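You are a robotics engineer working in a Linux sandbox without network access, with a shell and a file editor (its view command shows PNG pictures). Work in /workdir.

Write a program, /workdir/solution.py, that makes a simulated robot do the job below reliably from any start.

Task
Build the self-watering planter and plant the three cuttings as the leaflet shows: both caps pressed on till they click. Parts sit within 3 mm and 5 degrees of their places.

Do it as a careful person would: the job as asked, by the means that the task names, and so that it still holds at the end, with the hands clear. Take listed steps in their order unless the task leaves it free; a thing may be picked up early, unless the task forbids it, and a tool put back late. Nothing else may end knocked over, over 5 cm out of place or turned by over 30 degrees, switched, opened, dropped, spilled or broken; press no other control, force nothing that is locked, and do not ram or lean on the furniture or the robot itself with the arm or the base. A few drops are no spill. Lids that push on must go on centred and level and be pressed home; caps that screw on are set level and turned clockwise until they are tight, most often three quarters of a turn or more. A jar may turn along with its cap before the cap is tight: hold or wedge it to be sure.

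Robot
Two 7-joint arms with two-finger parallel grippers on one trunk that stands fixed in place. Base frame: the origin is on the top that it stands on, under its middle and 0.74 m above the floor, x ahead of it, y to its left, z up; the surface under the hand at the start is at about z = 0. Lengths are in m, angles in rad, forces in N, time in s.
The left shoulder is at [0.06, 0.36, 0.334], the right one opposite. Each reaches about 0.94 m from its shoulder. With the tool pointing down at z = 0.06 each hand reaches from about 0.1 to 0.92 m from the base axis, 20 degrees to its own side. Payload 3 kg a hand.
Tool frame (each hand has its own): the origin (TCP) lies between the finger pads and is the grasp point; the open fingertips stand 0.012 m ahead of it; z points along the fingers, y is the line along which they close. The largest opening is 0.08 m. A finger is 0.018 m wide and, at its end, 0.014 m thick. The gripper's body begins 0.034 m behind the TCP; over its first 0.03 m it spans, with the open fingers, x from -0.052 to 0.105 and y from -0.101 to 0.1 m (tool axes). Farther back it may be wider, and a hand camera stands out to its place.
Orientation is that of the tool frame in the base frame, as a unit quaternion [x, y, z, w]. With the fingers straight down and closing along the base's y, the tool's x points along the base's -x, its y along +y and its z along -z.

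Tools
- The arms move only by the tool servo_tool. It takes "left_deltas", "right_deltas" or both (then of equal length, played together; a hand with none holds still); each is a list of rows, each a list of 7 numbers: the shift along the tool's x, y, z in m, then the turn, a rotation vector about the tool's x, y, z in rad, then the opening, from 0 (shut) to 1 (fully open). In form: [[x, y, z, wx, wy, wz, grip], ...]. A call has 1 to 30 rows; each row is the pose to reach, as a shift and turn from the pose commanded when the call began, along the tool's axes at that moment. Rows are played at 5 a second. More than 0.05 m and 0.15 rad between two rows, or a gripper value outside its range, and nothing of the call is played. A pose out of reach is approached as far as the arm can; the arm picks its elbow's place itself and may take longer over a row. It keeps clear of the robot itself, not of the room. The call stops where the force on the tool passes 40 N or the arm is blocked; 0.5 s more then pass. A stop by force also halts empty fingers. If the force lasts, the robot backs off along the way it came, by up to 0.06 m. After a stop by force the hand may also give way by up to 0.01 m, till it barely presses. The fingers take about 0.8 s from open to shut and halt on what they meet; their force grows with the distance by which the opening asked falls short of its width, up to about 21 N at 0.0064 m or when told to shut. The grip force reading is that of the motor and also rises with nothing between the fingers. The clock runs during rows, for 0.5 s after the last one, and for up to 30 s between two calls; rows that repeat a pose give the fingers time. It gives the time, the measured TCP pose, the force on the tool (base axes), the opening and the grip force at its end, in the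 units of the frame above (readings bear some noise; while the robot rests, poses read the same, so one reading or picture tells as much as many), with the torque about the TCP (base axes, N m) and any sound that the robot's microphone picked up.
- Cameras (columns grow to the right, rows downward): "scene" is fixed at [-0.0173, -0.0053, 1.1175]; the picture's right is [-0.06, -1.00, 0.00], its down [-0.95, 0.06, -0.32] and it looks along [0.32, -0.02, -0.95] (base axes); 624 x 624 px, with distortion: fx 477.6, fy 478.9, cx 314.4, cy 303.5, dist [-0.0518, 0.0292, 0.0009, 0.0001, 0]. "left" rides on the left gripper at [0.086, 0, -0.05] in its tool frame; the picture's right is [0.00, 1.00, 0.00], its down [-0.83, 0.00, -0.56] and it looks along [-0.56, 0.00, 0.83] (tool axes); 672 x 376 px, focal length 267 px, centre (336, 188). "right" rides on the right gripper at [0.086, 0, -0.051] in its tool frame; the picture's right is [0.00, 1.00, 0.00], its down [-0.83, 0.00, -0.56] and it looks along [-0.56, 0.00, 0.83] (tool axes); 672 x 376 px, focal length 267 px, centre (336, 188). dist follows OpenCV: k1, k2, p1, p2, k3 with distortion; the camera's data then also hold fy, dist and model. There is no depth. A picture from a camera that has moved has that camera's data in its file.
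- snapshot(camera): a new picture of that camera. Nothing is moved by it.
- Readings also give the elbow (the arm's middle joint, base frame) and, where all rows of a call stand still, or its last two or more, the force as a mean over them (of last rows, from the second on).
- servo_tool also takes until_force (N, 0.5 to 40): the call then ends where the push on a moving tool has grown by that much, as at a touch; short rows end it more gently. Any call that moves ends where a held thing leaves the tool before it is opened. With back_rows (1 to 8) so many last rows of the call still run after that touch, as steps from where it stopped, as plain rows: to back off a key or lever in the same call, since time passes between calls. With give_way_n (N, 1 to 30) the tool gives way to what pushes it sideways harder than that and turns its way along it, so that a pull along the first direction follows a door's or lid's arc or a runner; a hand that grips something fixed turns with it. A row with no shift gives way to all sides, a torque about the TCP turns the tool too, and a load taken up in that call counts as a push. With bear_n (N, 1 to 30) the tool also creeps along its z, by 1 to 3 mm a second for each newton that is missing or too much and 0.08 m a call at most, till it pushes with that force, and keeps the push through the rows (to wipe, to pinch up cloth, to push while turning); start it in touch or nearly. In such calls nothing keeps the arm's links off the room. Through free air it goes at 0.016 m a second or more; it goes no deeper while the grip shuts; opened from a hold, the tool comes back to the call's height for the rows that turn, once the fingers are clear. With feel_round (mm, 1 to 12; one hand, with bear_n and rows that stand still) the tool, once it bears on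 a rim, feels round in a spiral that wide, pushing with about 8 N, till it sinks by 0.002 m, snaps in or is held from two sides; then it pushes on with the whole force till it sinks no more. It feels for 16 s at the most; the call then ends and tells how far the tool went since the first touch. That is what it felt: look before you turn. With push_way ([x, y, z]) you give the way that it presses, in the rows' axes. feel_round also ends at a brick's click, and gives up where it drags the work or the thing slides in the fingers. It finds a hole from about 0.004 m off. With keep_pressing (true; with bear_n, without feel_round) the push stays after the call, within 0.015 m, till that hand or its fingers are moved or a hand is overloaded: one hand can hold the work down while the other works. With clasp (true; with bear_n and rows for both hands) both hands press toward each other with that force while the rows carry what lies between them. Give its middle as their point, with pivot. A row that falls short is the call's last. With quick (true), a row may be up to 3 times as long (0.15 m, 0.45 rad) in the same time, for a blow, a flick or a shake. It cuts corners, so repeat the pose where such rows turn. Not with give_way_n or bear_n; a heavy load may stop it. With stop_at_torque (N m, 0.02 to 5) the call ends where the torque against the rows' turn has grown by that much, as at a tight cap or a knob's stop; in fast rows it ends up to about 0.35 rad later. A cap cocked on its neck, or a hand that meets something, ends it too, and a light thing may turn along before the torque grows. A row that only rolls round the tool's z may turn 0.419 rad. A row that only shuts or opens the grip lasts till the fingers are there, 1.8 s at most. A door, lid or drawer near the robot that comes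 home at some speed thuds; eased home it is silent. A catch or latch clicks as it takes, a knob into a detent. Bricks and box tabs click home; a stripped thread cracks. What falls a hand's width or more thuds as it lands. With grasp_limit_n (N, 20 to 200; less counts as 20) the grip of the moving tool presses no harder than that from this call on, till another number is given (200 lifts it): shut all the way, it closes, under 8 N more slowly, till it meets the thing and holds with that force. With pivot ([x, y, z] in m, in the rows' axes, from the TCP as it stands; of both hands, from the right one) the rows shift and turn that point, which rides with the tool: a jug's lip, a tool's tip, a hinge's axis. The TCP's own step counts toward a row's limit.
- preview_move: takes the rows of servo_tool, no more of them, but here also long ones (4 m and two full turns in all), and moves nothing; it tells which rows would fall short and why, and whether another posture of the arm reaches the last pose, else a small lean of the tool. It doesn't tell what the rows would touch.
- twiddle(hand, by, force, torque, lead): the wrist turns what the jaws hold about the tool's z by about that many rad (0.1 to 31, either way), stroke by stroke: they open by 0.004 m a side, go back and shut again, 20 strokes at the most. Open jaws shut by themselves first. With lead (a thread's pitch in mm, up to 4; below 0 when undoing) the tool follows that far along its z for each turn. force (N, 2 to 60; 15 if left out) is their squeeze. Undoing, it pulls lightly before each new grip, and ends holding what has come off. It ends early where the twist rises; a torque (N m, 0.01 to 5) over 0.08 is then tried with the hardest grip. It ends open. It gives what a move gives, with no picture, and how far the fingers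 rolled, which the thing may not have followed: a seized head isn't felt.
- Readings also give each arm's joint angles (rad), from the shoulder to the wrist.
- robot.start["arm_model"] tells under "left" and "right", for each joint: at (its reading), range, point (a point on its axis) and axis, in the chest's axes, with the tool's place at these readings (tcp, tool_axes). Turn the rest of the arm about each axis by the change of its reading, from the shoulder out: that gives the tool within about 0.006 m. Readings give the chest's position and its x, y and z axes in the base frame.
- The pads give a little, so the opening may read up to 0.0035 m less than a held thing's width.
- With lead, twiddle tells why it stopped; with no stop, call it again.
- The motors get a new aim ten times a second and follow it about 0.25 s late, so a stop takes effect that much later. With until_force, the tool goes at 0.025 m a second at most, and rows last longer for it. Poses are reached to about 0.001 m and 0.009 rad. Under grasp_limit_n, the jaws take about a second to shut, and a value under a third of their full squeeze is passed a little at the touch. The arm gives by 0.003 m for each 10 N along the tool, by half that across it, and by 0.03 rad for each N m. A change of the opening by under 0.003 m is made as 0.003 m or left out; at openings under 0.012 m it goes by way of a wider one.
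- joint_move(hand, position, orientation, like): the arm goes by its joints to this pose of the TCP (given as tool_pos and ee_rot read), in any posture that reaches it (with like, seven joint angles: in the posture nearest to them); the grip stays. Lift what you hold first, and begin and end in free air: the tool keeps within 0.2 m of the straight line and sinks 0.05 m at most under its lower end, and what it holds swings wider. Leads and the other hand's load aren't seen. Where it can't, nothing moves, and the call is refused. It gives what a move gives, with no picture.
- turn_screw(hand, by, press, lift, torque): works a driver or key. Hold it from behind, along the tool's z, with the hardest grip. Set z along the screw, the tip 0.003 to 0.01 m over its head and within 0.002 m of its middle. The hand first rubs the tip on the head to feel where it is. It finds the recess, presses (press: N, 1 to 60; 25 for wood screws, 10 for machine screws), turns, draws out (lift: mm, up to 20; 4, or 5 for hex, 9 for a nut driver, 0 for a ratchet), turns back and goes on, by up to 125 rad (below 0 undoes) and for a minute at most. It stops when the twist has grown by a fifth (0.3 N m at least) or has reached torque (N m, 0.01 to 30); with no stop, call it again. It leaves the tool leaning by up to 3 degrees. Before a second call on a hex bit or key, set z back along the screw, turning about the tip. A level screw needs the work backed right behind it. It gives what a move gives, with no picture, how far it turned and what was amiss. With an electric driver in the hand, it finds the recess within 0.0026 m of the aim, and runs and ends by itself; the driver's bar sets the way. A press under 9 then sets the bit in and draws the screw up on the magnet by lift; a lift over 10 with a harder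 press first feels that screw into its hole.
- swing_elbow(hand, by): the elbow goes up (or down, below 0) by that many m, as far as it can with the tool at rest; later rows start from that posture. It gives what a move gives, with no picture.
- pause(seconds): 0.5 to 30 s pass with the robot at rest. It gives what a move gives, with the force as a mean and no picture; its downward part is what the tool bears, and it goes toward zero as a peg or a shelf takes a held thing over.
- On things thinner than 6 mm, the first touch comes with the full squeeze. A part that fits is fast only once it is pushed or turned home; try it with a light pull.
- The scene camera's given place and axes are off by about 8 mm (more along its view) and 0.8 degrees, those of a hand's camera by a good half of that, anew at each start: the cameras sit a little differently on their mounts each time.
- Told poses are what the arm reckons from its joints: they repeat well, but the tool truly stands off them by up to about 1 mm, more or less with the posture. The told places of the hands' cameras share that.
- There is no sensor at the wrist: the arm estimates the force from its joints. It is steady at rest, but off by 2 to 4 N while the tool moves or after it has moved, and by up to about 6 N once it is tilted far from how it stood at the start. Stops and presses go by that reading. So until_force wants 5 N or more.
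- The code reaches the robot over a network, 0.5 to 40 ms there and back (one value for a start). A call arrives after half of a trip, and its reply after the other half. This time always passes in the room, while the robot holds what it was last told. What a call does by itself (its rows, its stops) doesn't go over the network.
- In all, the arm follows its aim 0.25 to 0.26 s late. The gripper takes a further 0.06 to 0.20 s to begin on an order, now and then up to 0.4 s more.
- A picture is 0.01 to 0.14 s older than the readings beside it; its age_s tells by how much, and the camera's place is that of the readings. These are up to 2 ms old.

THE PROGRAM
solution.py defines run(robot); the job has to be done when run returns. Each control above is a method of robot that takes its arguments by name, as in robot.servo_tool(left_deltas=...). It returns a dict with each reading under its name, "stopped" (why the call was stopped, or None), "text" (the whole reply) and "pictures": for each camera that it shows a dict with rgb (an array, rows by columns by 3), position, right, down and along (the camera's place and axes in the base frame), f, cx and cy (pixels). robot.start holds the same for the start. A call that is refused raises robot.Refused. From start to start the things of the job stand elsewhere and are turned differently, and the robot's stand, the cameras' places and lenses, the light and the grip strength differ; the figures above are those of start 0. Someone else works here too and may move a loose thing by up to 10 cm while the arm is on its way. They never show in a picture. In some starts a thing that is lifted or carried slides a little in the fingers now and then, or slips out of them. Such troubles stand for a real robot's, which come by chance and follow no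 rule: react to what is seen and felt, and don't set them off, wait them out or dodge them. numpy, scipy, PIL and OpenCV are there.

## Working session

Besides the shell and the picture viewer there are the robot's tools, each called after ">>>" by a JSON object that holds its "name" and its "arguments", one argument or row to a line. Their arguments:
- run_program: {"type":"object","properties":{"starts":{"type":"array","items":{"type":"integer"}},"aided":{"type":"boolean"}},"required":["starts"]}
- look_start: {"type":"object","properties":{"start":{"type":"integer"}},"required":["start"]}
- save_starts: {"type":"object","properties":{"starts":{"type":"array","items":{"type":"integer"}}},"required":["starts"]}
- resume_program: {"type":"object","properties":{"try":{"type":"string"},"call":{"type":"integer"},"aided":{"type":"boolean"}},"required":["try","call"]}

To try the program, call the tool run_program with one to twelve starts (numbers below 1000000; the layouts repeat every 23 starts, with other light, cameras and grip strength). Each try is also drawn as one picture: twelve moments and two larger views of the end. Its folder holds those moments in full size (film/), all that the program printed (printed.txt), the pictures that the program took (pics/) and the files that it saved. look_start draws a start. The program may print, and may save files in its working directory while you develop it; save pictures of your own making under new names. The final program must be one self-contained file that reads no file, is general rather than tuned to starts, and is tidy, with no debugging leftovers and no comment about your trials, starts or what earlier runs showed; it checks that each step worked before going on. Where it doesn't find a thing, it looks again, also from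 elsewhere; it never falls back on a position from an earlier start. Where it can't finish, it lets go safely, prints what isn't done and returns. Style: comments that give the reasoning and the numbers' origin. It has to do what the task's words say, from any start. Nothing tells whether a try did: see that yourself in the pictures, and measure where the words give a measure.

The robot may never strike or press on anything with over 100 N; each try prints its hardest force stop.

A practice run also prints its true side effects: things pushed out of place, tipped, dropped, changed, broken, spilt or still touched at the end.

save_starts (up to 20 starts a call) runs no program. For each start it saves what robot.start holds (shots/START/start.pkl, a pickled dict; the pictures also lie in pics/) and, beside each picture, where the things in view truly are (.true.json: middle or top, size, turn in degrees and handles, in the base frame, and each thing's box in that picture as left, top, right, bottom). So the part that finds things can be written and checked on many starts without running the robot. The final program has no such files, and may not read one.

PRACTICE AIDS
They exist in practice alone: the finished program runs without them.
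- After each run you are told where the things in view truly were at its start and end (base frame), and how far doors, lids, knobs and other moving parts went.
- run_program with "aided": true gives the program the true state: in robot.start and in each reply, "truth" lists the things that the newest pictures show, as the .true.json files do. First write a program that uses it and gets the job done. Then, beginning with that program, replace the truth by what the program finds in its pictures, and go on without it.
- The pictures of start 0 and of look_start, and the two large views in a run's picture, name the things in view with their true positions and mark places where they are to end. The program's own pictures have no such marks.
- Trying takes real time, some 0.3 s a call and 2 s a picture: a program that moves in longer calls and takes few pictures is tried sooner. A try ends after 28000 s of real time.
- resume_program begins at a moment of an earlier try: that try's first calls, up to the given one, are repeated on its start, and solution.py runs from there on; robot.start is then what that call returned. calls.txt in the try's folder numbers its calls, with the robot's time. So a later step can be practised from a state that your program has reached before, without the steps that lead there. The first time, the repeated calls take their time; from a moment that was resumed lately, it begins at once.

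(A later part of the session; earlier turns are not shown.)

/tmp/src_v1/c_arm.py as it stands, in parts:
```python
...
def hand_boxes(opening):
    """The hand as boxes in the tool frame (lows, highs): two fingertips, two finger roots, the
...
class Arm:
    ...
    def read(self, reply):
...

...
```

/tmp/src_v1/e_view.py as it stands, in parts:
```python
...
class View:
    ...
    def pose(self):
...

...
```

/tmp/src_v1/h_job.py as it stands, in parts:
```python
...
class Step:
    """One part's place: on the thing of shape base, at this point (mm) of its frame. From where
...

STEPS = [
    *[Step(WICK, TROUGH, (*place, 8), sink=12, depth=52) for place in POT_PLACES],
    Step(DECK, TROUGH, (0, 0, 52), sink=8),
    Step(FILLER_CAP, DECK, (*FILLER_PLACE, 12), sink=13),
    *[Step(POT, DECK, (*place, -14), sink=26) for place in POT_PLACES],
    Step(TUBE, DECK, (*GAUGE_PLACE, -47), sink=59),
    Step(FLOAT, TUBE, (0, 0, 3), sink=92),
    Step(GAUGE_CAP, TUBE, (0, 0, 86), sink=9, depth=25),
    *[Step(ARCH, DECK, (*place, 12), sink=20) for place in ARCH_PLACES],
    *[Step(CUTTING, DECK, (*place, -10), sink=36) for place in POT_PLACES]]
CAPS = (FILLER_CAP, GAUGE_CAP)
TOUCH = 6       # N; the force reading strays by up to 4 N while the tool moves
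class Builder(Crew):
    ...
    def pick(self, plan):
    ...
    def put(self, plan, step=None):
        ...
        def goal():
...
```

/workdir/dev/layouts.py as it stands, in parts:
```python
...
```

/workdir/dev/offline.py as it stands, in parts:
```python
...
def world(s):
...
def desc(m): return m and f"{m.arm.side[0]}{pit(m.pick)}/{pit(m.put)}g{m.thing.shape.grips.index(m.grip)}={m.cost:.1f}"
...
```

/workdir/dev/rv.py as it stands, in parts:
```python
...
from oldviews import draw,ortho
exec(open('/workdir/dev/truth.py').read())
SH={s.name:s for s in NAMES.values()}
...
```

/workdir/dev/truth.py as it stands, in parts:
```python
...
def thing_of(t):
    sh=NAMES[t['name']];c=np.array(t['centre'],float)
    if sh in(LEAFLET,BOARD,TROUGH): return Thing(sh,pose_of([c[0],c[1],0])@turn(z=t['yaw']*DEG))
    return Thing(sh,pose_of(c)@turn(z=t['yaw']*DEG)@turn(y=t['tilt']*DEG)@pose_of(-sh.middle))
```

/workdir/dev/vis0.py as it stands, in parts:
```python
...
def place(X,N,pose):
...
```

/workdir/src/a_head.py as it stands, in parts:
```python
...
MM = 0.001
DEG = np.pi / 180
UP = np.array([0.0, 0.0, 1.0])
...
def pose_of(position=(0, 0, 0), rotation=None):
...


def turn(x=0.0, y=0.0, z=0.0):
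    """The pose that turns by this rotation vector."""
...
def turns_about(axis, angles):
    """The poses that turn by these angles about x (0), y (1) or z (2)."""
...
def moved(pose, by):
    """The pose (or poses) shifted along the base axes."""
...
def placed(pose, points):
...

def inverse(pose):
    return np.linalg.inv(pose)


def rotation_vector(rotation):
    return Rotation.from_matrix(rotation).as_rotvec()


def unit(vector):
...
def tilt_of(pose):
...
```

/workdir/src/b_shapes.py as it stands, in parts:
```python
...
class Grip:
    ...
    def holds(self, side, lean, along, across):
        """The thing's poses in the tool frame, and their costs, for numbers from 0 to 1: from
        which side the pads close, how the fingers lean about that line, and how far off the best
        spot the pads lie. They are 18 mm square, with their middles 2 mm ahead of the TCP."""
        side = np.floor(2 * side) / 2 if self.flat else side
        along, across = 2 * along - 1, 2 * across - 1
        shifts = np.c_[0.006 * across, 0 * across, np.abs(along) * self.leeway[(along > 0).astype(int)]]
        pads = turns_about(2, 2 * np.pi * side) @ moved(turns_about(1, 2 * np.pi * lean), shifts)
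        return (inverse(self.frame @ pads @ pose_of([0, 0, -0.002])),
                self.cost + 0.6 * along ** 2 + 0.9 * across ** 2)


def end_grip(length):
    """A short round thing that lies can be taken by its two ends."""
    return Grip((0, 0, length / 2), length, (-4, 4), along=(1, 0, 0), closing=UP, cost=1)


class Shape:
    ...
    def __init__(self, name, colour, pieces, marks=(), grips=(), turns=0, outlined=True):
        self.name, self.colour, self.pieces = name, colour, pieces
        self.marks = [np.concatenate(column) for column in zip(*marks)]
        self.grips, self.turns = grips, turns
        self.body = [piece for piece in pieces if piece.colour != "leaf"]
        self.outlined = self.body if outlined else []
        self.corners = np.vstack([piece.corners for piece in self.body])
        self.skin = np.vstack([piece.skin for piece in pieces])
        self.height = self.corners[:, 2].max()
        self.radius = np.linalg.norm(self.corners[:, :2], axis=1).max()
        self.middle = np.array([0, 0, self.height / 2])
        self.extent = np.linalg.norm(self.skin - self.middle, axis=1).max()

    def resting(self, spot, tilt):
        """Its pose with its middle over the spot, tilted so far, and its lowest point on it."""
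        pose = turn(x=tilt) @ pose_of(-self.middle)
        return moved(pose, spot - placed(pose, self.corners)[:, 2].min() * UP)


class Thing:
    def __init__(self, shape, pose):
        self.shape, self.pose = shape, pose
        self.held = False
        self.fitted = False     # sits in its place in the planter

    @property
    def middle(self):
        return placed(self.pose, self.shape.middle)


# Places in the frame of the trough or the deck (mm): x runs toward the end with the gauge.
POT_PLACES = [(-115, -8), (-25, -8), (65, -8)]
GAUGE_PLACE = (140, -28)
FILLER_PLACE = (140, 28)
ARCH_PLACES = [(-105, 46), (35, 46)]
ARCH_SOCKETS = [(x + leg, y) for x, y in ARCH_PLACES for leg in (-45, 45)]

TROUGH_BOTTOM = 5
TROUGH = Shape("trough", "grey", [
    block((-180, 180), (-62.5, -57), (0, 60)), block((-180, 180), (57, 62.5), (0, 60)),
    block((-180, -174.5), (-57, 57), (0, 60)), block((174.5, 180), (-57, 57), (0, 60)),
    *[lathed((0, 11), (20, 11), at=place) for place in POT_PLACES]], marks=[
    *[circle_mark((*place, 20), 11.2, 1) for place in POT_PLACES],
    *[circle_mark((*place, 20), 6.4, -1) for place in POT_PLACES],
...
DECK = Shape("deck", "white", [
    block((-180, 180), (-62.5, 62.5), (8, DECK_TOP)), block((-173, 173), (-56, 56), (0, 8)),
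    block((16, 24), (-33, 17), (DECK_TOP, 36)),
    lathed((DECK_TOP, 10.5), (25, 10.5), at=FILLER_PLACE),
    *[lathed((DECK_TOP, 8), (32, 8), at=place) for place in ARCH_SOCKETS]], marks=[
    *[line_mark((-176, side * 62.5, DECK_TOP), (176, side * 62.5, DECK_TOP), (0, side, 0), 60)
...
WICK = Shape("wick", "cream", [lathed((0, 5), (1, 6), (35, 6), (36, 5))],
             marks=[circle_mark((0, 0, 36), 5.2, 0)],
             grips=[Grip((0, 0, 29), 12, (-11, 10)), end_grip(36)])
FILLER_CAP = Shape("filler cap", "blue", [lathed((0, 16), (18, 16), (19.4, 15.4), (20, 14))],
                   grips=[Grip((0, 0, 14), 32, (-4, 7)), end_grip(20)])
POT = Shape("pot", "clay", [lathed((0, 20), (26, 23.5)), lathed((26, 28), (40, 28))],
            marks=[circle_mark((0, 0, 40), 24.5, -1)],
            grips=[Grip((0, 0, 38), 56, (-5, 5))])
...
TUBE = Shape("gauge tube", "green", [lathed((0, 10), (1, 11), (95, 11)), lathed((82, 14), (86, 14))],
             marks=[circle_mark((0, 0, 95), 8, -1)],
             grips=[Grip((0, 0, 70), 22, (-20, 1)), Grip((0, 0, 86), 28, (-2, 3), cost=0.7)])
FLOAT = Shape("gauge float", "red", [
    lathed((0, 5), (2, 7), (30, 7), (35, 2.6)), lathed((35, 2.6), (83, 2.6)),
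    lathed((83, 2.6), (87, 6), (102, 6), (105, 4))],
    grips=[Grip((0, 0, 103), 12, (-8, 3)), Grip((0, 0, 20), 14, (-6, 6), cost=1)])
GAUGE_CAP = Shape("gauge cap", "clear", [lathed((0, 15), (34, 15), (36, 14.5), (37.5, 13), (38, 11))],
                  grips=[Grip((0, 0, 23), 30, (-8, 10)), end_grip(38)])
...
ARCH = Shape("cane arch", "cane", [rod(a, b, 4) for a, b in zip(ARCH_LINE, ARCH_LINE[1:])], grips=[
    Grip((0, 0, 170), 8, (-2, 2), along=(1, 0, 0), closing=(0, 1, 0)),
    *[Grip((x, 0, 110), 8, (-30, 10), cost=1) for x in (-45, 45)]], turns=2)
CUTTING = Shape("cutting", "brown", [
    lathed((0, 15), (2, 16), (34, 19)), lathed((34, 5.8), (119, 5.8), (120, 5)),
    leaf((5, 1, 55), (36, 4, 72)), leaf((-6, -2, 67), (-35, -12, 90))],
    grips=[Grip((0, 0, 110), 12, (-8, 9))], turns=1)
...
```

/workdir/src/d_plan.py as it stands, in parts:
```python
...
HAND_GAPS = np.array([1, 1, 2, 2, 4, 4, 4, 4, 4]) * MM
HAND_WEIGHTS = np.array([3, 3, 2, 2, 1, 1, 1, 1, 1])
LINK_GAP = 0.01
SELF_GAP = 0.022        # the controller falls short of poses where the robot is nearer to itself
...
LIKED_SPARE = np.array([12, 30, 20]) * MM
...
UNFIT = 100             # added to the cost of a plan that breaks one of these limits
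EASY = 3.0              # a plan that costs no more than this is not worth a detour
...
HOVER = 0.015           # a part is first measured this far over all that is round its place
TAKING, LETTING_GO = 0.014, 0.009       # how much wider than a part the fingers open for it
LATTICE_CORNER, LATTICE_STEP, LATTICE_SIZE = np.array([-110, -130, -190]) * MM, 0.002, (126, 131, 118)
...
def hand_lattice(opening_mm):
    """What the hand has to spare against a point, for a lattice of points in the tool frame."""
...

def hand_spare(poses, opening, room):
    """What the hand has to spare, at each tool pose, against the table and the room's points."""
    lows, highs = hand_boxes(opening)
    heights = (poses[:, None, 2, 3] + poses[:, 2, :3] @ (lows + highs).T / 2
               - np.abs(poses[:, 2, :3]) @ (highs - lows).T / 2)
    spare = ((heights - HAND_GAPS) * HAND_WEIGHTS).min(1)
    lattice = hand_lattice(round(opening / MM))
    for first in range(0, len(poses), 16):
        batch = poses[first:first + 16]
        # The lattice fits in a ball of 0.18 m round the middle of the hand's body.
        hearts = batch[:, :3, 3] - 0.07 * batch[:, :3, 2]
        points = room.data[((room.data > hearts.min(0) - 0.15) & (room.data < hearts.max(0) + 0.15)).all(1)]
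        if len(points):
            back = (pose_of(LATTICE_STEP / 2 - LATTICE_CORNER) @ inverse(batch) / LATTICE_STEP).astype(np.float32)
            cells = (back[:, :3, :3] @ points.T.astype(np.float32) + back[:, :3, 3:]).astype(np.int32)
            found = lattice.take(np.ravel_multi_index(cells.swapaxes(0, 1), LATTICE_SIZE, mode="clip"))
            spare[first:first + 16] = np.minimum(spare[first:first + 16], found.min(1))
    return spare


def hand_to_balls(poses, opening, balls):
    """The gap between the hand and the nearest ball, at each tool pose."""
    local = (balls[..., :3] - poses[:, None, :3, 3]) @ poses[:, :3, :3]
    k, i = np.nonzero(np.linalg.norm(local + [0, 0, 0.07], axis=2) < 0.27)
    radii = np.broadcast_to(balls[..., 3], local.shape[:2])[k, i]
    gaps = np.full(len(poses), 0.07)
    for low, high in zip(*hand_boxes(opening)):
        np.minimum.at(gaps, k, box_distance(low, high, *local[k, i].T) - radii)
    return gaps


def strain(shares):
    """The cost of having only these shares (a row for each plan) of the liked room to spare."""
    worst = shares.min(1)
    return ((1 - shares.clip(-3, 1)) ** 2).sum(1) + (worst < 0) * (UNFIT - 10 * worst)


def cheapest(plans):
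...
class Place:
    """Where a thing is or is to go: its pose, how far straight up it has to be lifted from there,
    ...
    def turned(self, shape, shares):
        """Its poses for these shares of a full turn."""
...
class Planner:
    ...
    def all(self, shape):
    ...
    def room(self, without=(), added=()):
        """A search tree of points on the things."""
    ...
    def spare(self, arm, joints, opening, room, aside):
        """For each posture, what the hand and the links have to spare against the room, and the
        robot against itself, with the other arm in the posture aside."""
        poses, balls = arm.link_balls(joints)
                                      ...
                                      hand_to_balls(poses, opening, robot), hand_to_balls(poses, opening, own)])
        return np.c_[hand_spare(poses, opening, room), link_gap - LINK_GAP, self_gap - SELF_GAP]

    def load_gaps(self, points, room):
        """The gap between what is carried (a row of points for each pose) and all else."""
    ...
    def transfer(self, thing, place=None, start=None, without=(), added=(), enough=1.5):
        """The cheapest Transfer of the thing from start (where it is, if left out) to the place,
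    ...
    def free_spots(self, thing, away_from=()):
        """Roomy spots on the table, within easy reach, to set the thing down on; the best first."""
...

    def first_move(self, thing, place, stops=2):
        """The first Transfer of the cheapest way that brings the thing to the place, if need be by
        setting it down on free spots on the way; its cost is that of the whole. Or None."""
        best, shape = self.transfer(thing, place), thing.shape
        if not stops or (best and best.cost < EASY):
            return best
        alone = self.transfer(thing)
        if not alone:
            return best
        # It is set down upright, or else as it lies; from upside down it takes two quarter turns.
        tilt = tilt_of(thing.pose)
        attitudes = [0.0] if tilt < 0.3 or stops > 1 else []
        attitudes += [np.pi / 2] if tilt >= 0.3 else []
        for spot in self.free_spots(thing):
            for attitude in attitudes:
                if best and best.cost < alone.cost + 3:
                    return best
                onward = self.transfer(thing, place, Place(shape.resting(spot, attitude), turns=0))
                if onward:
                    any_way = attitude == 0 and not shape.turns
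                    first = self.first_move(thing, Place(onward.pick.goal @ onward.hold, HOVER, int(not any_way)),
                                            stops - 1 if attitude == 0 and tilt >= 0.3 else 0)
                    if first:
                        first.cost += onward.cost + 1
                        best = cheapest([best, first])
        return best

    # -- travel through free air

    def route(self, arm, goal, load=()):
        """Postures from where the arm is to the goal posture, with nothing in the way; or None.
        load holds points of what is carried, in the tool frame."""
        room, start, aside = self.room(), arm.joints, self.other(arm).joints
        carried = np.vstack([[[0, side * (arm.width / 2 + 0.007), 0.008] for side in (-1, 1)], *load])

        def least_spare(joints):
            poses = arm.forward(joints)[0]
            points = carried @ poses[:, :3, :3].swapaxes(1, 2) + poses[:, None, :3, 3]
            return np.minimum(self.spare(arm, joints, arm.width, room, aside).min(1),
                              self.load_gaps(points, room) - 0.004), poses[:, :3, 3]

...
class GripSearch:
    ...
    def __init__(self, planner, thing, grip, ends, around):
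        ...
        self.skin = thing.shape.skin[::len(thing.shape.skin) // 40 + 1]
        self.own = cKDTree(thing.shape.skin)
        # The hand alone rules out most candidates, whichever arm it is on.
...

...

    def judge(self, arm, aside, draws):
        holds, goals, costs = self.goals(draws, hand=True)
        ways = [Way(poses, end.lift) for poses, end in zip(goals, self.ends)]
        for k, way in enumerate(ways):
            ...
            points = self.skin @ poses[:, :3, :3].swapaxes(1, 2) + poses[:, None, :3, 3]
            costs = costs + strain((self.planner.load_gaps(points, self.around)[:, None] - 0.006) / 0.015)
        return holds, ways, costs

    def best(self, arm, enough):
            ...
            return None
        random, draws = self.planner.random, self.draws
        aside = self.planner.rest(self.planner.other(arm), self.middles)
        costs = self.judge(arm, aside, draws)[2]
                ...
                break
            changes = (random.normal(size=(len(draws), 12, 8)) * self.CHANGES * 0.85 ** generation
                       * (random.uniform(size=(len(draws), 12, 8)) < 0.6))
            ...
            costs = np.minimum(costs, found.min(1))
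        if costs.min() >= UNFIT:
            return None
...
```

View /tmp/a.png

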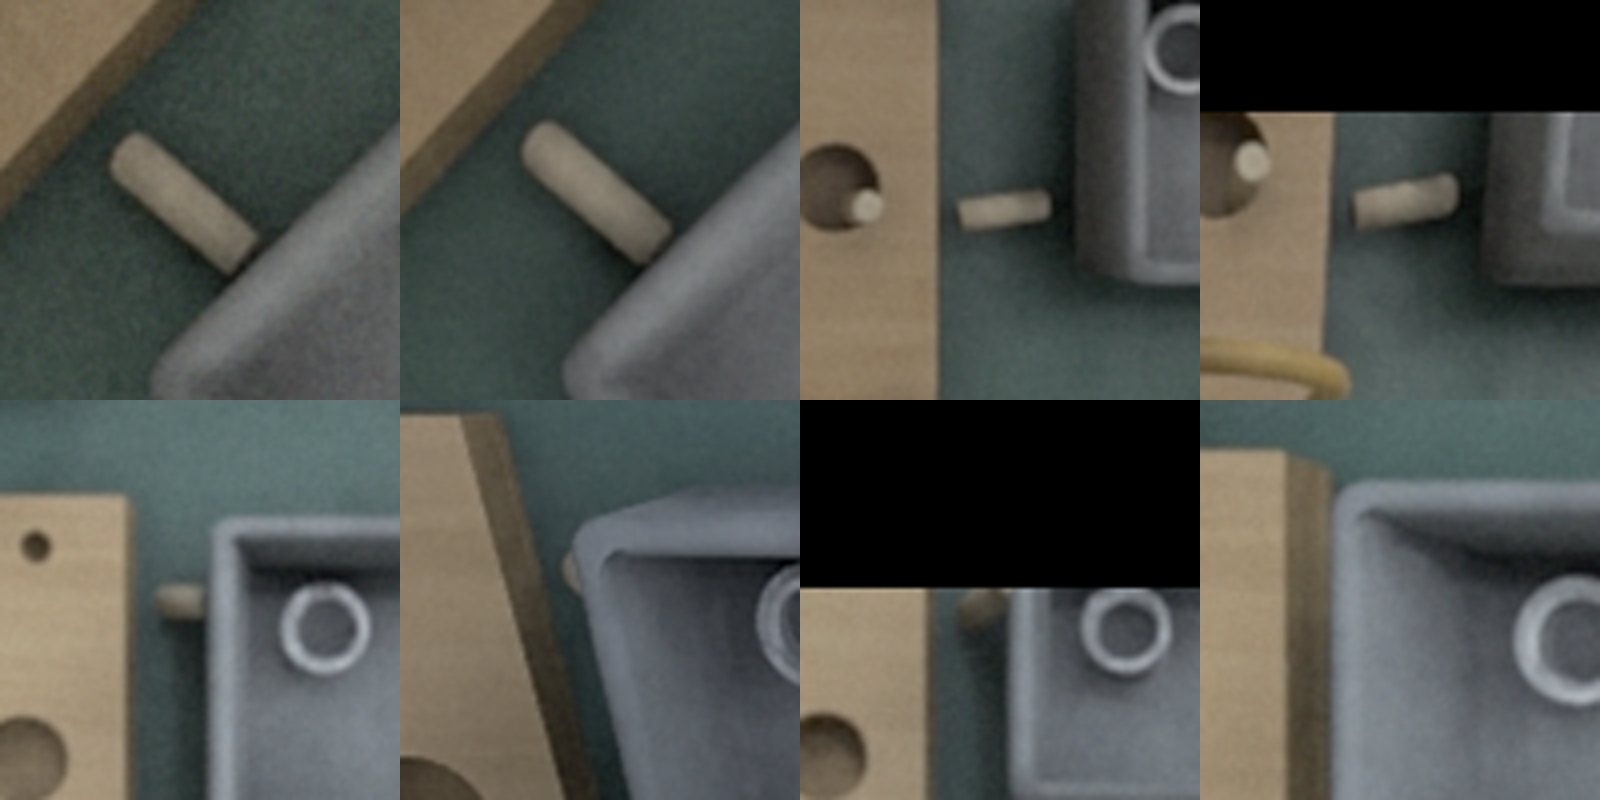

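```bash
cd /workdir; python3 - <<'EOF'
s=open('/workdir/dev/truth.py').read()
s=s.replace("    return Thing(sh,pose_of(c)@turn(z=t['yaw']*DEG)@turn(y","    if sh is WICK and t['tilt']>80: t=dict(t,yaw=t['yaw']+90)\n    return Thing(sh,pose_of(c)@turn(z=t['yaw']*DEG)@turn(y")
open('/workdir/dev/truth.py','w').write(s)
s=open('/workdir/src/d_plan.py').read()
a=s.index("    def first_move");b=s.index("    # -- travel")
s=s[:a]+'''    def first_move(self, thing, place, stops=2):
        """The first Transfer of the cheapest way that brings the thing to the place, if need be by
        setting it down on free spots on the way; its cost is that of the whole. Or None."""
        best, shape = self.transfer(thing, place), thing.shape
        if not stops or (best and best.cost < EASY):
            return best
        alone = self.transfer(thing)
        if not alone:
            return best
        # It is set down upright or on its side; from upside down it takes two quarter turns.
        standing = tilt_of(thing.pose) < 0.3
        tilts = [0.0] * (stops > 1 and shape.stands) + [np.pi / 2] * (not standing)
        for spot in self.free_spots(thing):
            for tilt in tilts:
                if best and best.cost < alone.cost + EASY:
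                    return best
                onward = self.transfer(thing, place, Place(shape.resting(spot, tilt), turns=0))
                if onward:
                    stop = Place(onward.pick.goal @ onward.hold, HOVER, int(bool(tilt or shape.turns)))
                    first = self.first_move(thing, stop, int(not tilt and not standing))
                    if first:
                        first.cost += onward.cost + 1
                        best = cheapest([best, first])
        return best

    def clearing_move(self, thing):
        """If a loose neighbour makes the thing hard to get at: the Transfer that takes that one
        out of the way. Otherwise None."""
        alone = self.transfer(thing, enough=1)
        limit = alone.cost - 1 if alone else UNFIT
        if limit < 1:
            return None
        near = sorted((other for other in self.things if other is not thing and other.shape.stands
                       and not other.fitted and np.linalg.norm(other.middle - thing.middle) < 0.22),
                      key=lambda other: np.linalg.norm((other.middle - thing.middle)[:2]))
        for gone in [[other] for other in near] + [near] * (len(near) > 1):
            freed = self.transfer(thing, without=gone, enough=1)
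            for other in gone if freed and freed.cost < limit else ():
                for spot in self.free_spots(other, [thing.middle]):
                    stop = Place(other.shape.resting(spot, tilt_of(other.pose)), HOVER, 0)
                    move = self.transfer(other, stop)
                    if move and move.cost < limit + 1:
                        return move
        return None

    def next_move(self, things, place):
        """The next Transfer toward getting one of the things into the place, or None."""
        best = None
        for thing in sorted(things, key=lambda thing: np.linalg.norm(thing.middle - place.pose[:3, 3])):
            best = cheapest([best, self.transfer(thing, place)])
            if best and best.cost < EASY / 2:
                break
        if best and best.cost < EASY:
            return best
        for thing in [best.thing] if best else things:
            move = self.clearing_move(thing) or cheapest([best, self.first_move(thing, place)])
            if move:
                return move
        return None

'''+s[b:]
s=s.replace("    return ((1 - shares.clip(-3, 1)) ** 2).sum(1) +","    return 2 * ((1 - shares.clip(-3, 1)) ** 2).sum(1) +")
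open('/workdir/src/d_plan.py','w').write(s)
s=open('/workdir/src/b_shapes.py').read()
s=s.replace('''        self.middle = np.array([0, 0, self.height / 2])
''','''        self.middle = np.array([0, 0, self.height / 2])
        # A part stands safely on the table if it is at least a sixth as wide as it is tall.
        self.stands = bool(grips) and np.ptp(self.corners[:, :2], axis=0).min() > self.height / 6
''')
open('/workdir/src/b_shapes.py','w').write(s)
s=open('/workdir/src/h_job.py').read()
a=s.index("STEPS = [");b=s.index("CAPS = ")
s=s[:a]+'''STEPS = [
    *[Step(WICK, TROUGH, (*place, 8), sink=12, depth=52) for place in POT_PLACES],
    Step(DECK, TROUGH, (0, 0, 53), sink=7),
    Step(FILLER_CAP, DECK, (*FILLER_PLACE, 14), sink=11),
    *[Step(POT, DECK, (*place, -13), sink=25) for place in POT_PLACES],
    Step(TUBE, DECK, (*GAUGE_PLACE, -45), sink=57),
    Step(FLOAT, TUBE, (0, 0, 4), sink=91),
    Step(GAUGE_CAP, TUBE, (0, 0, 87), sink=8, depth=22),
    *[Step(ARCH, DECK, (*place, 12), sink=20) for place in ARCH_PLACES],
    *[Step(CUTTING, DECK, (*place, -9), sink=36) for place in POT_PLACES]]
'''+s[b:]
open('/workdir/src/h_job.py','w').write(s)
EOF
cat > dev/offjob.py <<'EOF'
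from offline import *
for s in map(int,sys.argv[1:]):
    P=world(s);out=[];t0=time.time()
    for st in STEPS:
        sh=st.shape;place=Place(P.all(st.base)[0].pose@pose_of(st.at),st.depth+HOVER,sh.turns)
        for n in range(6):
            c=[t for t in P.all(sh) if not t.fitted];t1=time.time();m=P.next_move(c,place)
            if not m: out.append(f'\n  !!NO {sh.name} {(c[0].middle*1e3).round()} {time.time()-t1:.0f}s\n');c[0].pose=place.pose;c[0].fitted=True;break
            a=m.arm;o=P.other(a);r0=P.route(o,m.aside) if np.abs(o.joints-m.aside).max()>.01 else 1;o.joints=m.aside;a.width=m.grip.width+TAKING
            t2=time.time();r1=P.route(a,m.pick.gate_joints);a.joints=m.pick.gate_joints;m.thing.held=True;a.width=m.grip.width;k=m.thing.shape.skin
            r2=P.route(a,m.put.gate_joints,[placed(m.hold,k[::len(k)//150+1])]);a.joints=m.put.gate_joints;m.thing.held=False
            out.append(f"{m.thing.shape.name.split()[-1][:3]}{'' if m.place is place else '*'}:{desc(m)}"+''.join(f' !R{i}' for i,r in enumerate((r0,r1,r2)) if r is None)+(f'({t2-t1:.0f}+{time.time()-t2:.0f}s)' if time.time()-t1>8 else ''))
            m.thing.pose=m.put.goal@m.hold
            if m.place is place: m.thing.fitted=True;break
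    print(s,f'{time.time()-t0:.0f}s',' '.join(out).replace('g0=','='),flush=True)
EOF
export OMP_NUM_THREADS=1 OPENBLAS_NUM_THREADS=1
(./py dev/offjob.py 22 17 0 1 2 3 4 5 6 7 8 9 > /tmp/s1.txt 2>&1 &); (./py dev/offjob.py 12 16 19 20 21 10 11 13 14 15 18 > /tmp/s2.txt 2>&1 &); sleep 420; cat /tmp/s1.txt /tmp/s2.txt
```

```text
Traceback (most recent call last):
  File "/workdir/dev/offjob.py", line 7, in <module>
    c=[t for t in P.all(sh) if not t.fitted];t1=time.time();m=P.next_move(c,place)
                                                              ~~~~~~~~~~~^^^^^^^^^
  File "/workdir/src/d_plan.py", line 297, in next_move
    move = self.clearing_move(thing) or cheapest([best, self.first_move(thing, place)])
                                                        ~~~~~~~~~~~~~~~^^^^^^^^^^^^^^
  File "/workdir/src/d_plan.py", line 253, in first_move
    tilts = [0.0] * (stops > 1 and shape.stands) + [np.pi / 2] * (not standing)
            ~~~~~~^~~~~~~~~~~~~~~~~~~~~~~~~~~~~~
TypeError: can't multiply sequence by non-int of type 'numpy.bool'
Traceback (most recent call last):
  File "/workdir/dev/offjob.py", line 7, in <module>
    c=[t for t in P.all(sh) if not t.fitted];t1=time.time();m=P.next_move(c,place)
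                                                              ~~~~~~~~~~~^^^^^^^^^
  File "/workdir/src/d_plan.py", line 297, in next_move
    move = self.clearing_move(thing) or cheapest([best, self.first_move(thing, place)])
                                                        ~~~~~~~~~~~~~~~^^^^^^^^^^^^^^
  File "/workdir/src/d_plan.py", line 253, in first_move
    tilts = [0.0] * (stops > 1 and shape.stands) + [np.pi / 2] * (not standing)
            ~~~~~~^~~~~~~~~~~~~~~~~~~~~~~~~~~~~~
TypeError: can't multiply sequence by non-int of type 'numpy.bool'
```

```bash
cd /workdir; python3 - <<'EOF'
s=open('/workdir/src/d_plan.py').read()
s=s.replace("tilts = [0.0] * (stops > 1 and shape.stands) + [np.pi / 2] * (not standing)","tilts = ([0.0] if stops > 1 and shape.stands else []) + ([] if standing else [np.pi / 2])")
open('/workdir/src/d_plan.py','w').write(s)
EOF
export OMP_NUM_THREADS=1 OPENBLAS_NUM_THREADS=1
(./py dev/offjob.py 22 17 0 1 2 3 4 5 6 7 8 9 > /tmp/s1.txt 2>&1 &); (./py dev/offjob.py 12 16 19 20 21 10 11 13 14 15 18 > /tmp/s2.txt 2>&1 &); for i in $(seq 50); do sleep 10; pgrep -f offjob.py >/dev/null || break; done; cat /tmp/s1.txt /tmp/s2.txt
```

```text
22 242s wic:r9/9=0.4 wic:r3/3=0.4 
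  !!NO wick [331. -11.   6.] 200s
 dec:l20/20=0.2 cap:l6/6=0.1 pot:l32/32=1.1 pot:l23/23=1.2 pot:l11/11=0.4 tub:l36/36=1.6 flo:l-2/-2=0.3 cap:l-25/65=1.1 arc:l42/42=0.4 arc:r-3/-3=0.0 cut:r-21/-21=0.9 cut:r-17/-17=0.1 cut:l-5/-5=2.2
17 68s wic:r-3/-3=0.1 wic:r0/0=0.1 tub*:r60/60=0.9(11+0s) wic*:r55/55=5.4(20+1s) wic:l8/8=0.1 dec:l-3/-3=0.0 cap:l-1/-1=0.1 pot:r1/1=1.2 pot:r-3/-3=1.1 pot:l11/11=0.5 tub:l2/2=0.4 flo:r63/63=1.8 cap:r-26/65=2.9 arc:r-6/-6=0.1 arc:r-1/-1=0.0 cut:r-19/-19=0.4 cut:r2/2=0.2 cut:r53/53=1.9
0 44s wic:r11/11=0.4 wic:r-1/-1=1.5(8+0s) wic:l-12/-12=2.8(9+0s) dec:l-10/-10=0.1 cap:r21/21=0.3 pot:l38/38=1.0 pot:l10/10=0.5 pot:r0/0=0.5 tub:r7/7=1.4 flo:l0/0=0.5 cap:l-21/69=1.0 arc:r-4/-4=0.0 arc:r4/4=0.0 cut:r65/65=1.4 cut:r-15/-15=0.1 cut:r34/34=0.9
1 83s wic:r9/9=0.4(10+0s) wic:r-26/-26=1.5 wic:l-14/-14=0.3 dec:l-26/-26=0.2 
  !!NO filler cap [179. 372.  10.] 27s
 pot:l-36/-36=1.2 pot:l30/30=1.0 pot:l9/9=0.5 tub:r0/0=0.2 flo:l0/0=0.3 cap:l47/-43=1.1 arc:l39/39=0.5 arc:r-2/-2=0.0 cut:r-26/-26=2.5(11+0s) cut:r6/6=1.8(9+0s) cut:r27/27=0.9
2 38s wic:r9/9=1.3 wic:r8/8=0.1 wic:l-19/-19=1.4 dec:l-21/-21=0.1 cap:l-5/-5=0.1 pot:l31/31=0.9 pot:l26/26=1.2 pot:l9/9=0.6 tub:r-26/-26=2.0 flo:l0/0=0.4 cap:l40/-50=1.4 arc:l38/38=0.5 arc:r3/3=0.0 cut:r-22/-22=1.2 cut:r-1/-1=0.8 cut:r37/37=0.4
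12 486s wic:r2/2=0.1(10+0s) wic:r12/12=0.2(10+0s) tub*:l-17/-17=0.3(18+0s) wic*:l12/49=4.7(35+0s) wic:l-11/-11=0.3 dec:l-4/-4=0.0 cap:r35/35=1.4 pot:l17/17=0.5 pot:l1/1=0.5 pot:l23/23=1.2 tub:l3/3=0.5 flo:l25/25=1.7(8+0s) 
  !!NO gauge cap [188. 124.  15.] 379s
 arc:r6/6=0.1 arc:r1/1=0.0 cut:r-10/-10=1.0 cut:r5/5=0.2 cut:r37/37=0.4
```

```bash
cd /workdir; pkill -f offjob.py; export OMP_NUM_THREADS=1 OPENBLAS_NUM_THREADS=1; cat > /tmp/t.py <<'EOF'
from offline import *
P=world(22);t=min(P.things,key=lambda t:np.linalg.norm(t.middle[:2]-np.array([331,-11])*MM))
P.things=[o for o in P.things if o is t or o.shape is not WICK]
print(desc(P.transfer(t)))
S=P.free_spots(t);print(np.array(S)*1e3)
tr=P.all(TROUGH)[0];place=Place(tr.pose@pose_of(STEPS[2].at),.067,0)
for sp in S[:2]:
    print('up->final',desc(P.transfer(t,place,Place(WICK.resting(sp,0),turns=0))))
    print('lying->up',desc(P.transfer(t,Place(WICK.resting(sp,0),HOVER,0))))
    print('lying free->up',desc(P.transfer(t,Place(WICK.resting(sp,0),HOVER,0),Place(WICK.resting(sp,np.pi/2),turns=0))))
    print('lying->lying',desc(P.transfer(t,Place(WICK.resting(sp,np.pi/2),HOVER,0))))
P=world(12);t=P.all(GAUGE_CAP)[0];print(desc(P.transfer(t)),t.pose)
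S=P.free_spots(t);print(np.array(S)*1e3)
EOF
./py /tmp/t.py
```

```text
l0/0g0=2.7
[[ 560. -225.    0.]
 [ 480.   55.    0.]
 [ 680. -205.    0.]
 [ 540. -345.    0.]]
up->final r5/5g0=0.0
lying->up None
lying free->up None
lying->lying None
up->final r5/5g0=0.1
lying->up None
lying free->up None
lying->lying None
r12/12g0=1.8 [[ 0.   -0.86  0.52  0.18]
 [ 0.    0.52  0.86  0.11]
 [-1.    0.    0.    0.01]
 [ 0.    0.    0.    1.  ]]
[[ 380.  495.    0.]
 [ 660. -365.    0.]
 [ 600. -485.    0.]
 [ 680.  295.    0.]]
```

```bash
cd /workdir; python3 - <<'EOF'
s=open('/workdir/src/b_shapes.py').read()
a=s.index("        side = np.floor(2 * side)");b=s.index("def end_grip")
s=s[:a]+'''        side = 2 * np.pi * (np.floor(2 * side) / 2 if self.flat else side)
        lean, along, across = 2 * np.pi * lean, 2 * along - 1, 2 * across - 1
        brink = 0.007 * (np.abs(np.cos(lean)) + np.abs(np.sin(lean)))       # 2 mm inside their edge
        shifts = np.c_[brink * across, 0 * across, np.abs(along) * self.leeway[(along > 0).astype(int)]]
        pads = turns_about(2, side) @ moved(turns_about(1, lean), shifts)
        off = 0.6 * along ** 2 + across ** 2
        return inverse(self.frame @ pads @ pose_of([0, 0, -0.002])), self.cost + 0.7 * off + 0.6 * off ** 2


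'''+s[b:]
open('/workdir/src/b_shapes.py','w').write(s)
s=open('/workdir/src/a_head.py').read()
s=s.replace('''def inverse(pose):
    return np.linalg.inv(pose)
''','''def inverse(pose):
    back = np.zeros_like(pose)
    back[..., :3, :3] = pose[..., :3, :3].swapaxes(-1, -2)
    back[..., :3, 3:] = -back[..., :3, :3] @ pose[..., :3, 3:]
    back[..., 3, 3] = 1
    return back
''')
open('/workdir/src/a_head.py','w').write(s)

s=open('/workdir/src/d_plan.py').read()
a=s.index("def hand_spare");b=s.index("def hand_to_balls")
s=s[:a]+'''def hand_to_table(poses, opening):
    """What the hand has to spare against the table, at each tool pose."""
    lows, highs = hand_boxes(opening)
    heights = (poses[:, None, 2, 3] + poses[:, 2, :3] @ (lows + highs).T / 2
               - np.abs(poses[:, 2, :3]) @ (highs - lows).T / 2)
    return ((heights - HAND_GAPS) * HAND_WEIGHTS).min(1)


def hand_to_points(poses, opening, points):
    """What the hand has to spare against the points, at each tool pose."""
    lattice, spare = hand_lattice(round(opening / MM)), np.full(len(poses), 0.03)
    to_cells = (pose_of(LATTICE_STEP / 2 - LATTICE_CORNER) @ inverse(poses) / LATTICE_STEP).astype(np.float32)
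    hearts = poses[:, :3, 3] - 0.07 * poses[:, :3, 2]       # all of the hand lies within 0.15 m
    points = points[((points > hearts.min(0) - 0.15) & (points < hearts.max(0) + 0.15)).all(1)]
    for first in range(0, len(poses) if len(points) else 0, 16):
        batch = to_cells[first:first + 16]
        cells = (batch[:, :3, :3] @ points.T.astype(np.float32) + batch[:, :3, 3:]).astype(np.int32)
        spare[first:first + 16] = lattice.take(
            np.ravel_multi_index(cells.swapaxes(0, 1), LATTICE_SIZE, mode="clip")).min(1)
    return spare


'''+s[b:]
s=s.replace('''def strain(shares):
    """The cost of having only these shares (a row for each plan) of the liked room to spare."""
    worst = shares.min(1)
    return 2 * ((1 - shares.clip(-3, 1)) ** 2).sum(1) + (worst < 0) * (UNFIT - 10 * worst)
''','''def strain(*shares, unfit=UNFIT):
    """What it costs each plan to have only these shares of the room that it would like to spare."""
    shares = np.column_stack(shares)
    worst = shares.min(1)
    return 2 * ((1 - shares.clip(-3, 1)) ** 2).sum(1) + (worst < 0) * (unfit - 10 * worst)
''')
s=s.replace("        return np.c_[hand_spare(poses, opening, room), link_gap - LINK_GAP, self_gap - SELF_GAP]",
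"        hand = np.minimum(hand_to_points(poses, opening, room.data), 3 * hand_to_table(poses, opening))\n        return np.c_[hand, link_gap - LINK_GAP, self_gap - SELF_GAP]")
s=s.replace('''    """What the hand has to spare against the table, at each tool pose."""''','''    """What the hand has to spare against the table, at each tool pose. The table's height is
    known best of all, so this counts double."""''').replace("return ((heights - HAND_GAPS) * HAND_WEIGHTS).min(1)","return 2 * ((heights - HAND_GAPS) * HAND_WEIGHTS).min(1)").replace("3 * hand_to_table","hand_to_table")
a=s.index("    def first_move");b=s.index("    def clearing_move")
s=s[:a]+'''    def stopover(self, thing, place, tilt, stops=0):
        """The Transfer that sets the thing down on a free spot, upright or on its side (tilt), so
        that it goes on to the place easily; or the first of several that do. Its cost is that of
        the whole way. None if there is none."""
        shape = thing.shape
        for spot in self.free_spots(thing)[:3]:
            onward = self.transfer(thing, place, Place(shape.resting(spot, tilt), turns=0))
            if onward:
                stop = Place(onward.pick.goal @ onward.hold, HOVER, int(bool(tilt or shape.turns)))
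                first = self.first_move(thing, stop, stops)
                if first:
                    first.cost += onward.cost + 1
                    return first
        return None

    def first_move(self, thing, place, stops=2):
        """The first Transfer of the cheapest way to the place with no more than so many stops."""
        best = self.transfer(thing, place)
        if not stops or (best and best.cost < EASY):
            return best
        alone = self.transfer(thing)
        if not alone or (best and best.cost < alone.cost + 2):
            return best
        standing = tilt_of(thing.pose) < 0.3
        if not standing:
            best = cheapest([best, self.stopover(thing, place, np.pi / 2)])
        if stops > 1 and thing.shape.stands and (standing or not best):
            best = cheapest([best, self.stopover(thing, place, 0.0, int(not standing))])
        return best

'''+s[b:]
a=s.index("        self.own = cKDTree");b=s.index("    def judge")
s=s[:a]+'''        # The hand alone rules out most candidates, whichever arm it is on: first by the table,
        # then by all else. Some chance in the choice keeps the candidates varied.
        random = planner.random
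        draws = random.uniform(size=(40000, 8))
        draws[:, 5::2] = 0.5 + (draws[:, 5::2] - 0.5) * (random.uniform(size=(len(draws), 1)) < 0.4)
        for count, thorough, chance in ((1200, False, 3), (240, True, 1)):
            holds, goals, costs = self.goals(draws)
            for poses, opening in zip(goals, self.openings):
                spares = [hand_to_table(poses, opening)]
                if thorough:
                    spares += [hand_to_points(poses, opening, around.data), self.own_spare(holds),
                               hand_to_balls(poses, opening, planner.fixed) - SELF_GAP]
                costs += strain(np.min(spares, 0) / LIKED_SPARE[0], unfit=0)
            draws = draws[np.argsort(costs + random.exponential(chance, len(draws)))[:count]]
        self.draws = draws

    def reach(self, arm):
        """How far the places are from where this arm works best."""
        return sum(abs(np.linalg.norm(middle - arm.base) - 0.47) for middle in self.middles)

    def own_spare(self, holds):
        """What the hand has to spare against the thing itself, whose pose it knows best."""
        return 2 * hand_to_points(inverse(holds), self.openings[0], self.thing.shape.skin)

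    def goals(self, draws):
        """The holds, the tool's poses at the places, and what the holds cost."""
        holds, costs = self.grip.holds(*draws[:, :4].T)
        goals = [end.turned(self.thing.shape, draws[:, 4 + 2 * k]) @ inverse(holds)
                 for k, end in enumerate(self.ends)]
        # Upright fingers grip most surely.
        return holds, goals, costs + sum(0.35 * np.arccos(np.clip(-poses[:, 2, 2], -1, 1)) ** 2 for poses in goals)

'''+s[b:]
s=s.replace('''        holds, goals, costs = self.goals(draws, hand=True)
        ways''','''        holds, goals, costs = self.goals(draws)
        costs += strain(self.own_spare(holds) / LIKED_SPARE[0])
        ways''')
s=s.replace("strain((self.planner.load_gaps(points, self.around)[:, None] - 0.006) / 0.015)","strain((self.planner.load_gaps(points, self.around) - 0.006) / 0.015)")
s=s.replace('''    def next_move(self''','''    def early_move(self, thing, place, planter, gone):
        """If the thing will be hard to get at once the parts gone stand in the planter: the Transfer
        that takes it to a free spot now. Otherwise None."""
        later = self.transfer(thing, without=gone, added=planter, enough=EASY - 1)
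        if later and later.cost < EASY:
            return None
        now = self.transfer(thing, enough=1)
        if not now or (later and now.cost > later.cost - 0.5):
            return None
        return self.stopover(thing, place, np.pi / 2 * (tilt_of(thing.pose) > 0.3))

    def next_move(self''')
open('/workdir/src/d_plan.py','w').write(s)

s=open('/workdir/dev/offjob.py').read()
s='''from offline import *
def do(P,m,tag,t1):
    a=m.arm;o=P.other(a);r0=P.route(o,m.aside) if np.abs(o.joints-m.aside).max()>.01 else 1;o.joints=m.aside;a.width=m.grip.width+TAKING
    t2=time.time();r1=P.route(a,m.pick.gate_joints);a.joints=m.pick.gate_joints;m.thing.held=True;a.width=m.grip.width;k=m.thing.shape.skin
    r2=P.route(a,m.put.gate_joints,[placed(m.hold,k[::len(k)//150+1])]);a.joints=m.put.gate_joints;m.thing.held=False
    m.thing.pose=m.put.goal@m.hold
    return f"{m.thing.shape.name.split()[-1][:3]}{tag}:{desc(m)}"+''.join(f' !R{i}' for i,r in enumerate((r0,r1,r2)) if r is None)+(f'({t2-t1:.0f}+{time.time()-t2:.0f}s)' if time.time()-t1>8 else '')
for s in map(int,sys.argv[1:]):
    P=world(s);out=[];t0=time.time()
    G={TROUGH:P.all(TROUGH)[0].pose};ghosts=[]
    for st in STEPS: G[st.shape]=G[st.base]@pose_of(st.at);ghosts.append(Thing(st.shape,G[st.shape]))
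    for st in STEPS:
        sh=st.shape;place=Place(P.all(st.base)[0].pose@pose_of(st.at),st.depth+HOVER,sh.turns)
        if sh is DECK:
            for t in list(P.things):
                ks=[k for k,x in enumerate(STEPS) if x.shape is t.shape]
                if ks and not t.fitted and t.shape.stands and t.shape is not DECK and (np.abs(placed(inverse(G[TROUGH]),t.middle)[:2])<[.33,.21]).all():
                    k=ks[0];t1=time.time();m=P.early_move(t,Place(ghosts[k].pose,STEPS[k].depth+HOVER,t.shape.turns),ghosts[:ks[-1]],[o for o in P.things if o.shape in [x.shape for x in STEPS[:k]]])
                    if m: out.append(do(P,m,'^',t1))
        for n in range(6):
            c=[t for t in P.all(sh) if not t.fitted];t1=time.time();m=P.next_move(c,place)
            if not m: out.append(f'\\n  !!NO {sh.name} {(c[0].middle*1e3).round()} {time.time()-t1:.0f}s\\n');c[0].pose=place.pose;c[0].fitted=True;break
            out.append(do(P,m,'' if m.place is place else '*',t1))
            if m.place is place: m.thing.fitted=True;break
    print(s,f'{time.time()-t0:.0f}s',' '.join(out).replace('g0=','='),flush=True)
'''
open('/workdir/dev/offjob.py','w').write(s)
EOF
export OMP_NUM_THREADS=1 OPENBLAS_NUM_THREADS=1; ./py /tmp/t.py | grep -v "^ *\["
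```

```text
l17/17g0=1.9
up->final r4/4g0=0.1
lying->up None
lying free->up r-28/62g0=2.5
lying->lying None
up->final r7/7g0=0.0
lying->up None
lying free->up None
lying->lying None
r14/14g0=1.6 [[ 0.   -0.86  0.52  0.18]
```

```bash
cd /workdir; python3 - <<'EOF'
s=open('/workdir/src/b_shapes.py').read()
a=s.index("\n    def resting");b=s.index("\n\nclass Thing")
s=s[:a]+s[b:]
s=s.replace('''        return placed(self.pose, self.shape.middle)
''','''        return placed(self.pose, self.shape.middle)

    def set_down(self, spot, upright):
        """Its pose when set down on the spot, by the least turn: upright, or else on its side."""
        tilt = tilt_of(self.pose)
        wanted = 0 if upright else tilt if abs(tilt - np.pi / 2) < 0.3 else np.pi / 2
        hinge = unit(np.cross(UP, self.pose[:3, 2]) + [1e-6, 0, 0])
        pose = turn(*hinge * (wanted - tilt)) @ moved(self.pose, -self.middle)
        return moved(pose, spot - placed(pose, self.shape.corners)[:, 2].min() * UP)
''')
open('/workdir/src/b_shapes.py','w').write(s)
s=open('/workdir/src/d_plan.py').read()
s=s.replace('''    def stopover(self, thing, place, tilt, stops=0):
        """The Transfer that sets the thing down on a free spot, upright or on its side (tilt), so
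        that it goes on to the place easily; or the first of several that do. Its cost is that of
        the whole way. None if there is none."""
        shape = thing.shape
''','''    def stopover(self, thing, place, upright, stops=0):
        """The Transfer that sets the thing down on a free spot, upright or on its side, so that it
        goes on to the place easily; or the first of several that do. Its cost is that of the
        whole way. None if there is none."""
''')
s=s.replace("Place(shape.resting(spot, tilt), turns=0))","Place(thing.set_down(spot, upright), turns=0))").replace("int(bool(tilt or shape.turns))","thing.shape.turns if upright else 1")
s=s.replace("self.stopover(thing, place, np.pi / 2)])","self.stopover(thing, place, False)])").replace("self.stopover(thing, place, 0.0, int(not standing))","self.stopover(thing, place, True, int(not standing))")
s=s.replace("self.stopover(thing, place, np.pi / 2 * (tilt_of(thing.pose) > 0.3))","self.stopover(thing, place, thing.standing)")
s=s.replace("Place(other.shape.resting(spot, tilt_of(other.pose)), HOVER, 0)","Place(other.set_down(spot, other.standing), HOVER, 0)")
s=s.replace("        standing = tilt_of(thing.pose) < 0.3\n","").replace("if not standing:","if not thing.standing:").replace("(standing or not best)","(thing.standing or not best)").replace("int(not standing)","int(not thing.standing)")
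a=s.index("        # The hand alone rules out");b=s.index("    def reach")
s=s[:a]+'''        # The hand alone rules out most candidates, whichever arm it is on. Those that the table
        # only just forbids are mended. Some chance in the choice keeps the candidates varied.
        random = planner.random
        draws = random.uniform(size=(20000, 8))
        draws[:, 5::2] = 0.5 + (draws[:, 5::2] - 0.5) * (random.uniform(size=(len(draws), 1)) < 0.4)
        draws = draws[np.argsort(self.hand_costs(draws) + random.exponential(3, len(draws)))[:1000]]
        costs = self.table_costs(draws)
        for _ in range(3):
            draws, costs = self.improved(draws, costs, self.table_costs, 4, 0.7)
        costs = self.hand_costs(draws, thorough=True)
        self.draws = draws[np.argsort(costs + random.exponential(1, len(draws)))[:240]]

    def table_costs(self, draws):
        spares = [hand_to_table(poses, opening) for poses, opening in zip(self.goals(draws)[1], self.openings)]
        return strain(np.min(spares, 0) / LIKED_SPARE[0])

    def hand_costs(self, draws, thorough=False):
        holds, goals, costs = self.goals(draws)
        for poses, opening in zip(goals, self.openings):
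            spares = [hand_to_table(poses, opening)]
            if thorough:
                spares += [hand_to_points(poses, opening, self.around.data), self.own_spare(holds),
                           hand_to_balls(poses, opening, self.planner.fixed) - SELF_GAP]
            costs += strain(np.min(spares, 0) / LIKED_SPARE[0], unfit=0)
        return costs

    def improved(self, draws, costs, cost_of, tries, size):
        """Each candidate, or the best of so many random changes of it if that is better."""
        random = self.planner.random
        shape = (len(draws), tries, 8)
        changed = draws[:, None] + size * self.CHANGES * random.normal(size=shape) * (random.uniform(size=shape) < 0.6)
        changed[..., [2, 3, 5, 7]] = changed[..., [2, 3, 5, 7]].clip(0, 1)
        found = cost_of(changed.reshape(-1, 8)).reshape(-1, tries)
        best = changed[np.arange(len(draws)), found.argmin(1)]
        return np.where((found.min(1) < costs)[:, None], best, draws), np.minimum(costs, found.min(1))

'''+s[b:]
a=s.index("            changes = (random.normal");b=s.index("        if costs.min() >= UNFIT")
s=s[:a]+'''            draws, costs = self.improved(draws, costs, lambda rows: self.judge(arm, aside, rows)[2],
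                                         12, 0.85 ** generation)
'''+s[b:]
s=s.replace("        random, draws = self.planner.random, self.draws\n        aside","        draws = self.draws\n        aside")
s=s.replace('''    """What the hand has to spare against the table, at each tool pose. The table's height is
    known best of all, so this counts double."""''','''    """What the hand has to spare against the table, at each tool pose. The table's height is
    known best of all, so this counts three times."""''').replace("return 2 * ((heights","return 3 * ((heights")
open('/workdir/src/d_plan.py','w').write(s)
s=open('/workdir/src/b_shapes.py').read()
s=s.replace('''    def set_down(''','''    @property
    def standing(self):
        return bool(tilt_of(self.pose) < 0.3)

    def set_down(''')
open('/workdir/src/b_shapes.py','w').write(s)
s=open('/tmp/t.py').read()
s=s.replace("WICK.resting(sp,0)","t.set_down(sp,True)").replace("WICK.resting(sp,np.pi/2)","t.set_down(sp,False)")
open('/tmp/t.py','w').write(s)
EOF
export OMP_NUM_THREADS=1 OPENBLAS_NUM_THREADS=1; time ./py /tmp/t.py | grep -v "^ *\["
```

```text
l17/17g0=1.7
up->final r11/11g0=0.1
lying->up None
lying free->up r-28/62g0=2.1
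lying->lying r17/17g0=2.1
up->final r3/3g0=0.1
lying->up None
lying free->up None
lying->lying l16/16g0=2.0
r-19/-19g0=1.5 [[ 0.   -0.86  0.52  0.18]
real	0m38.642s
user	0m38.202s
sys	0m0.304s
```

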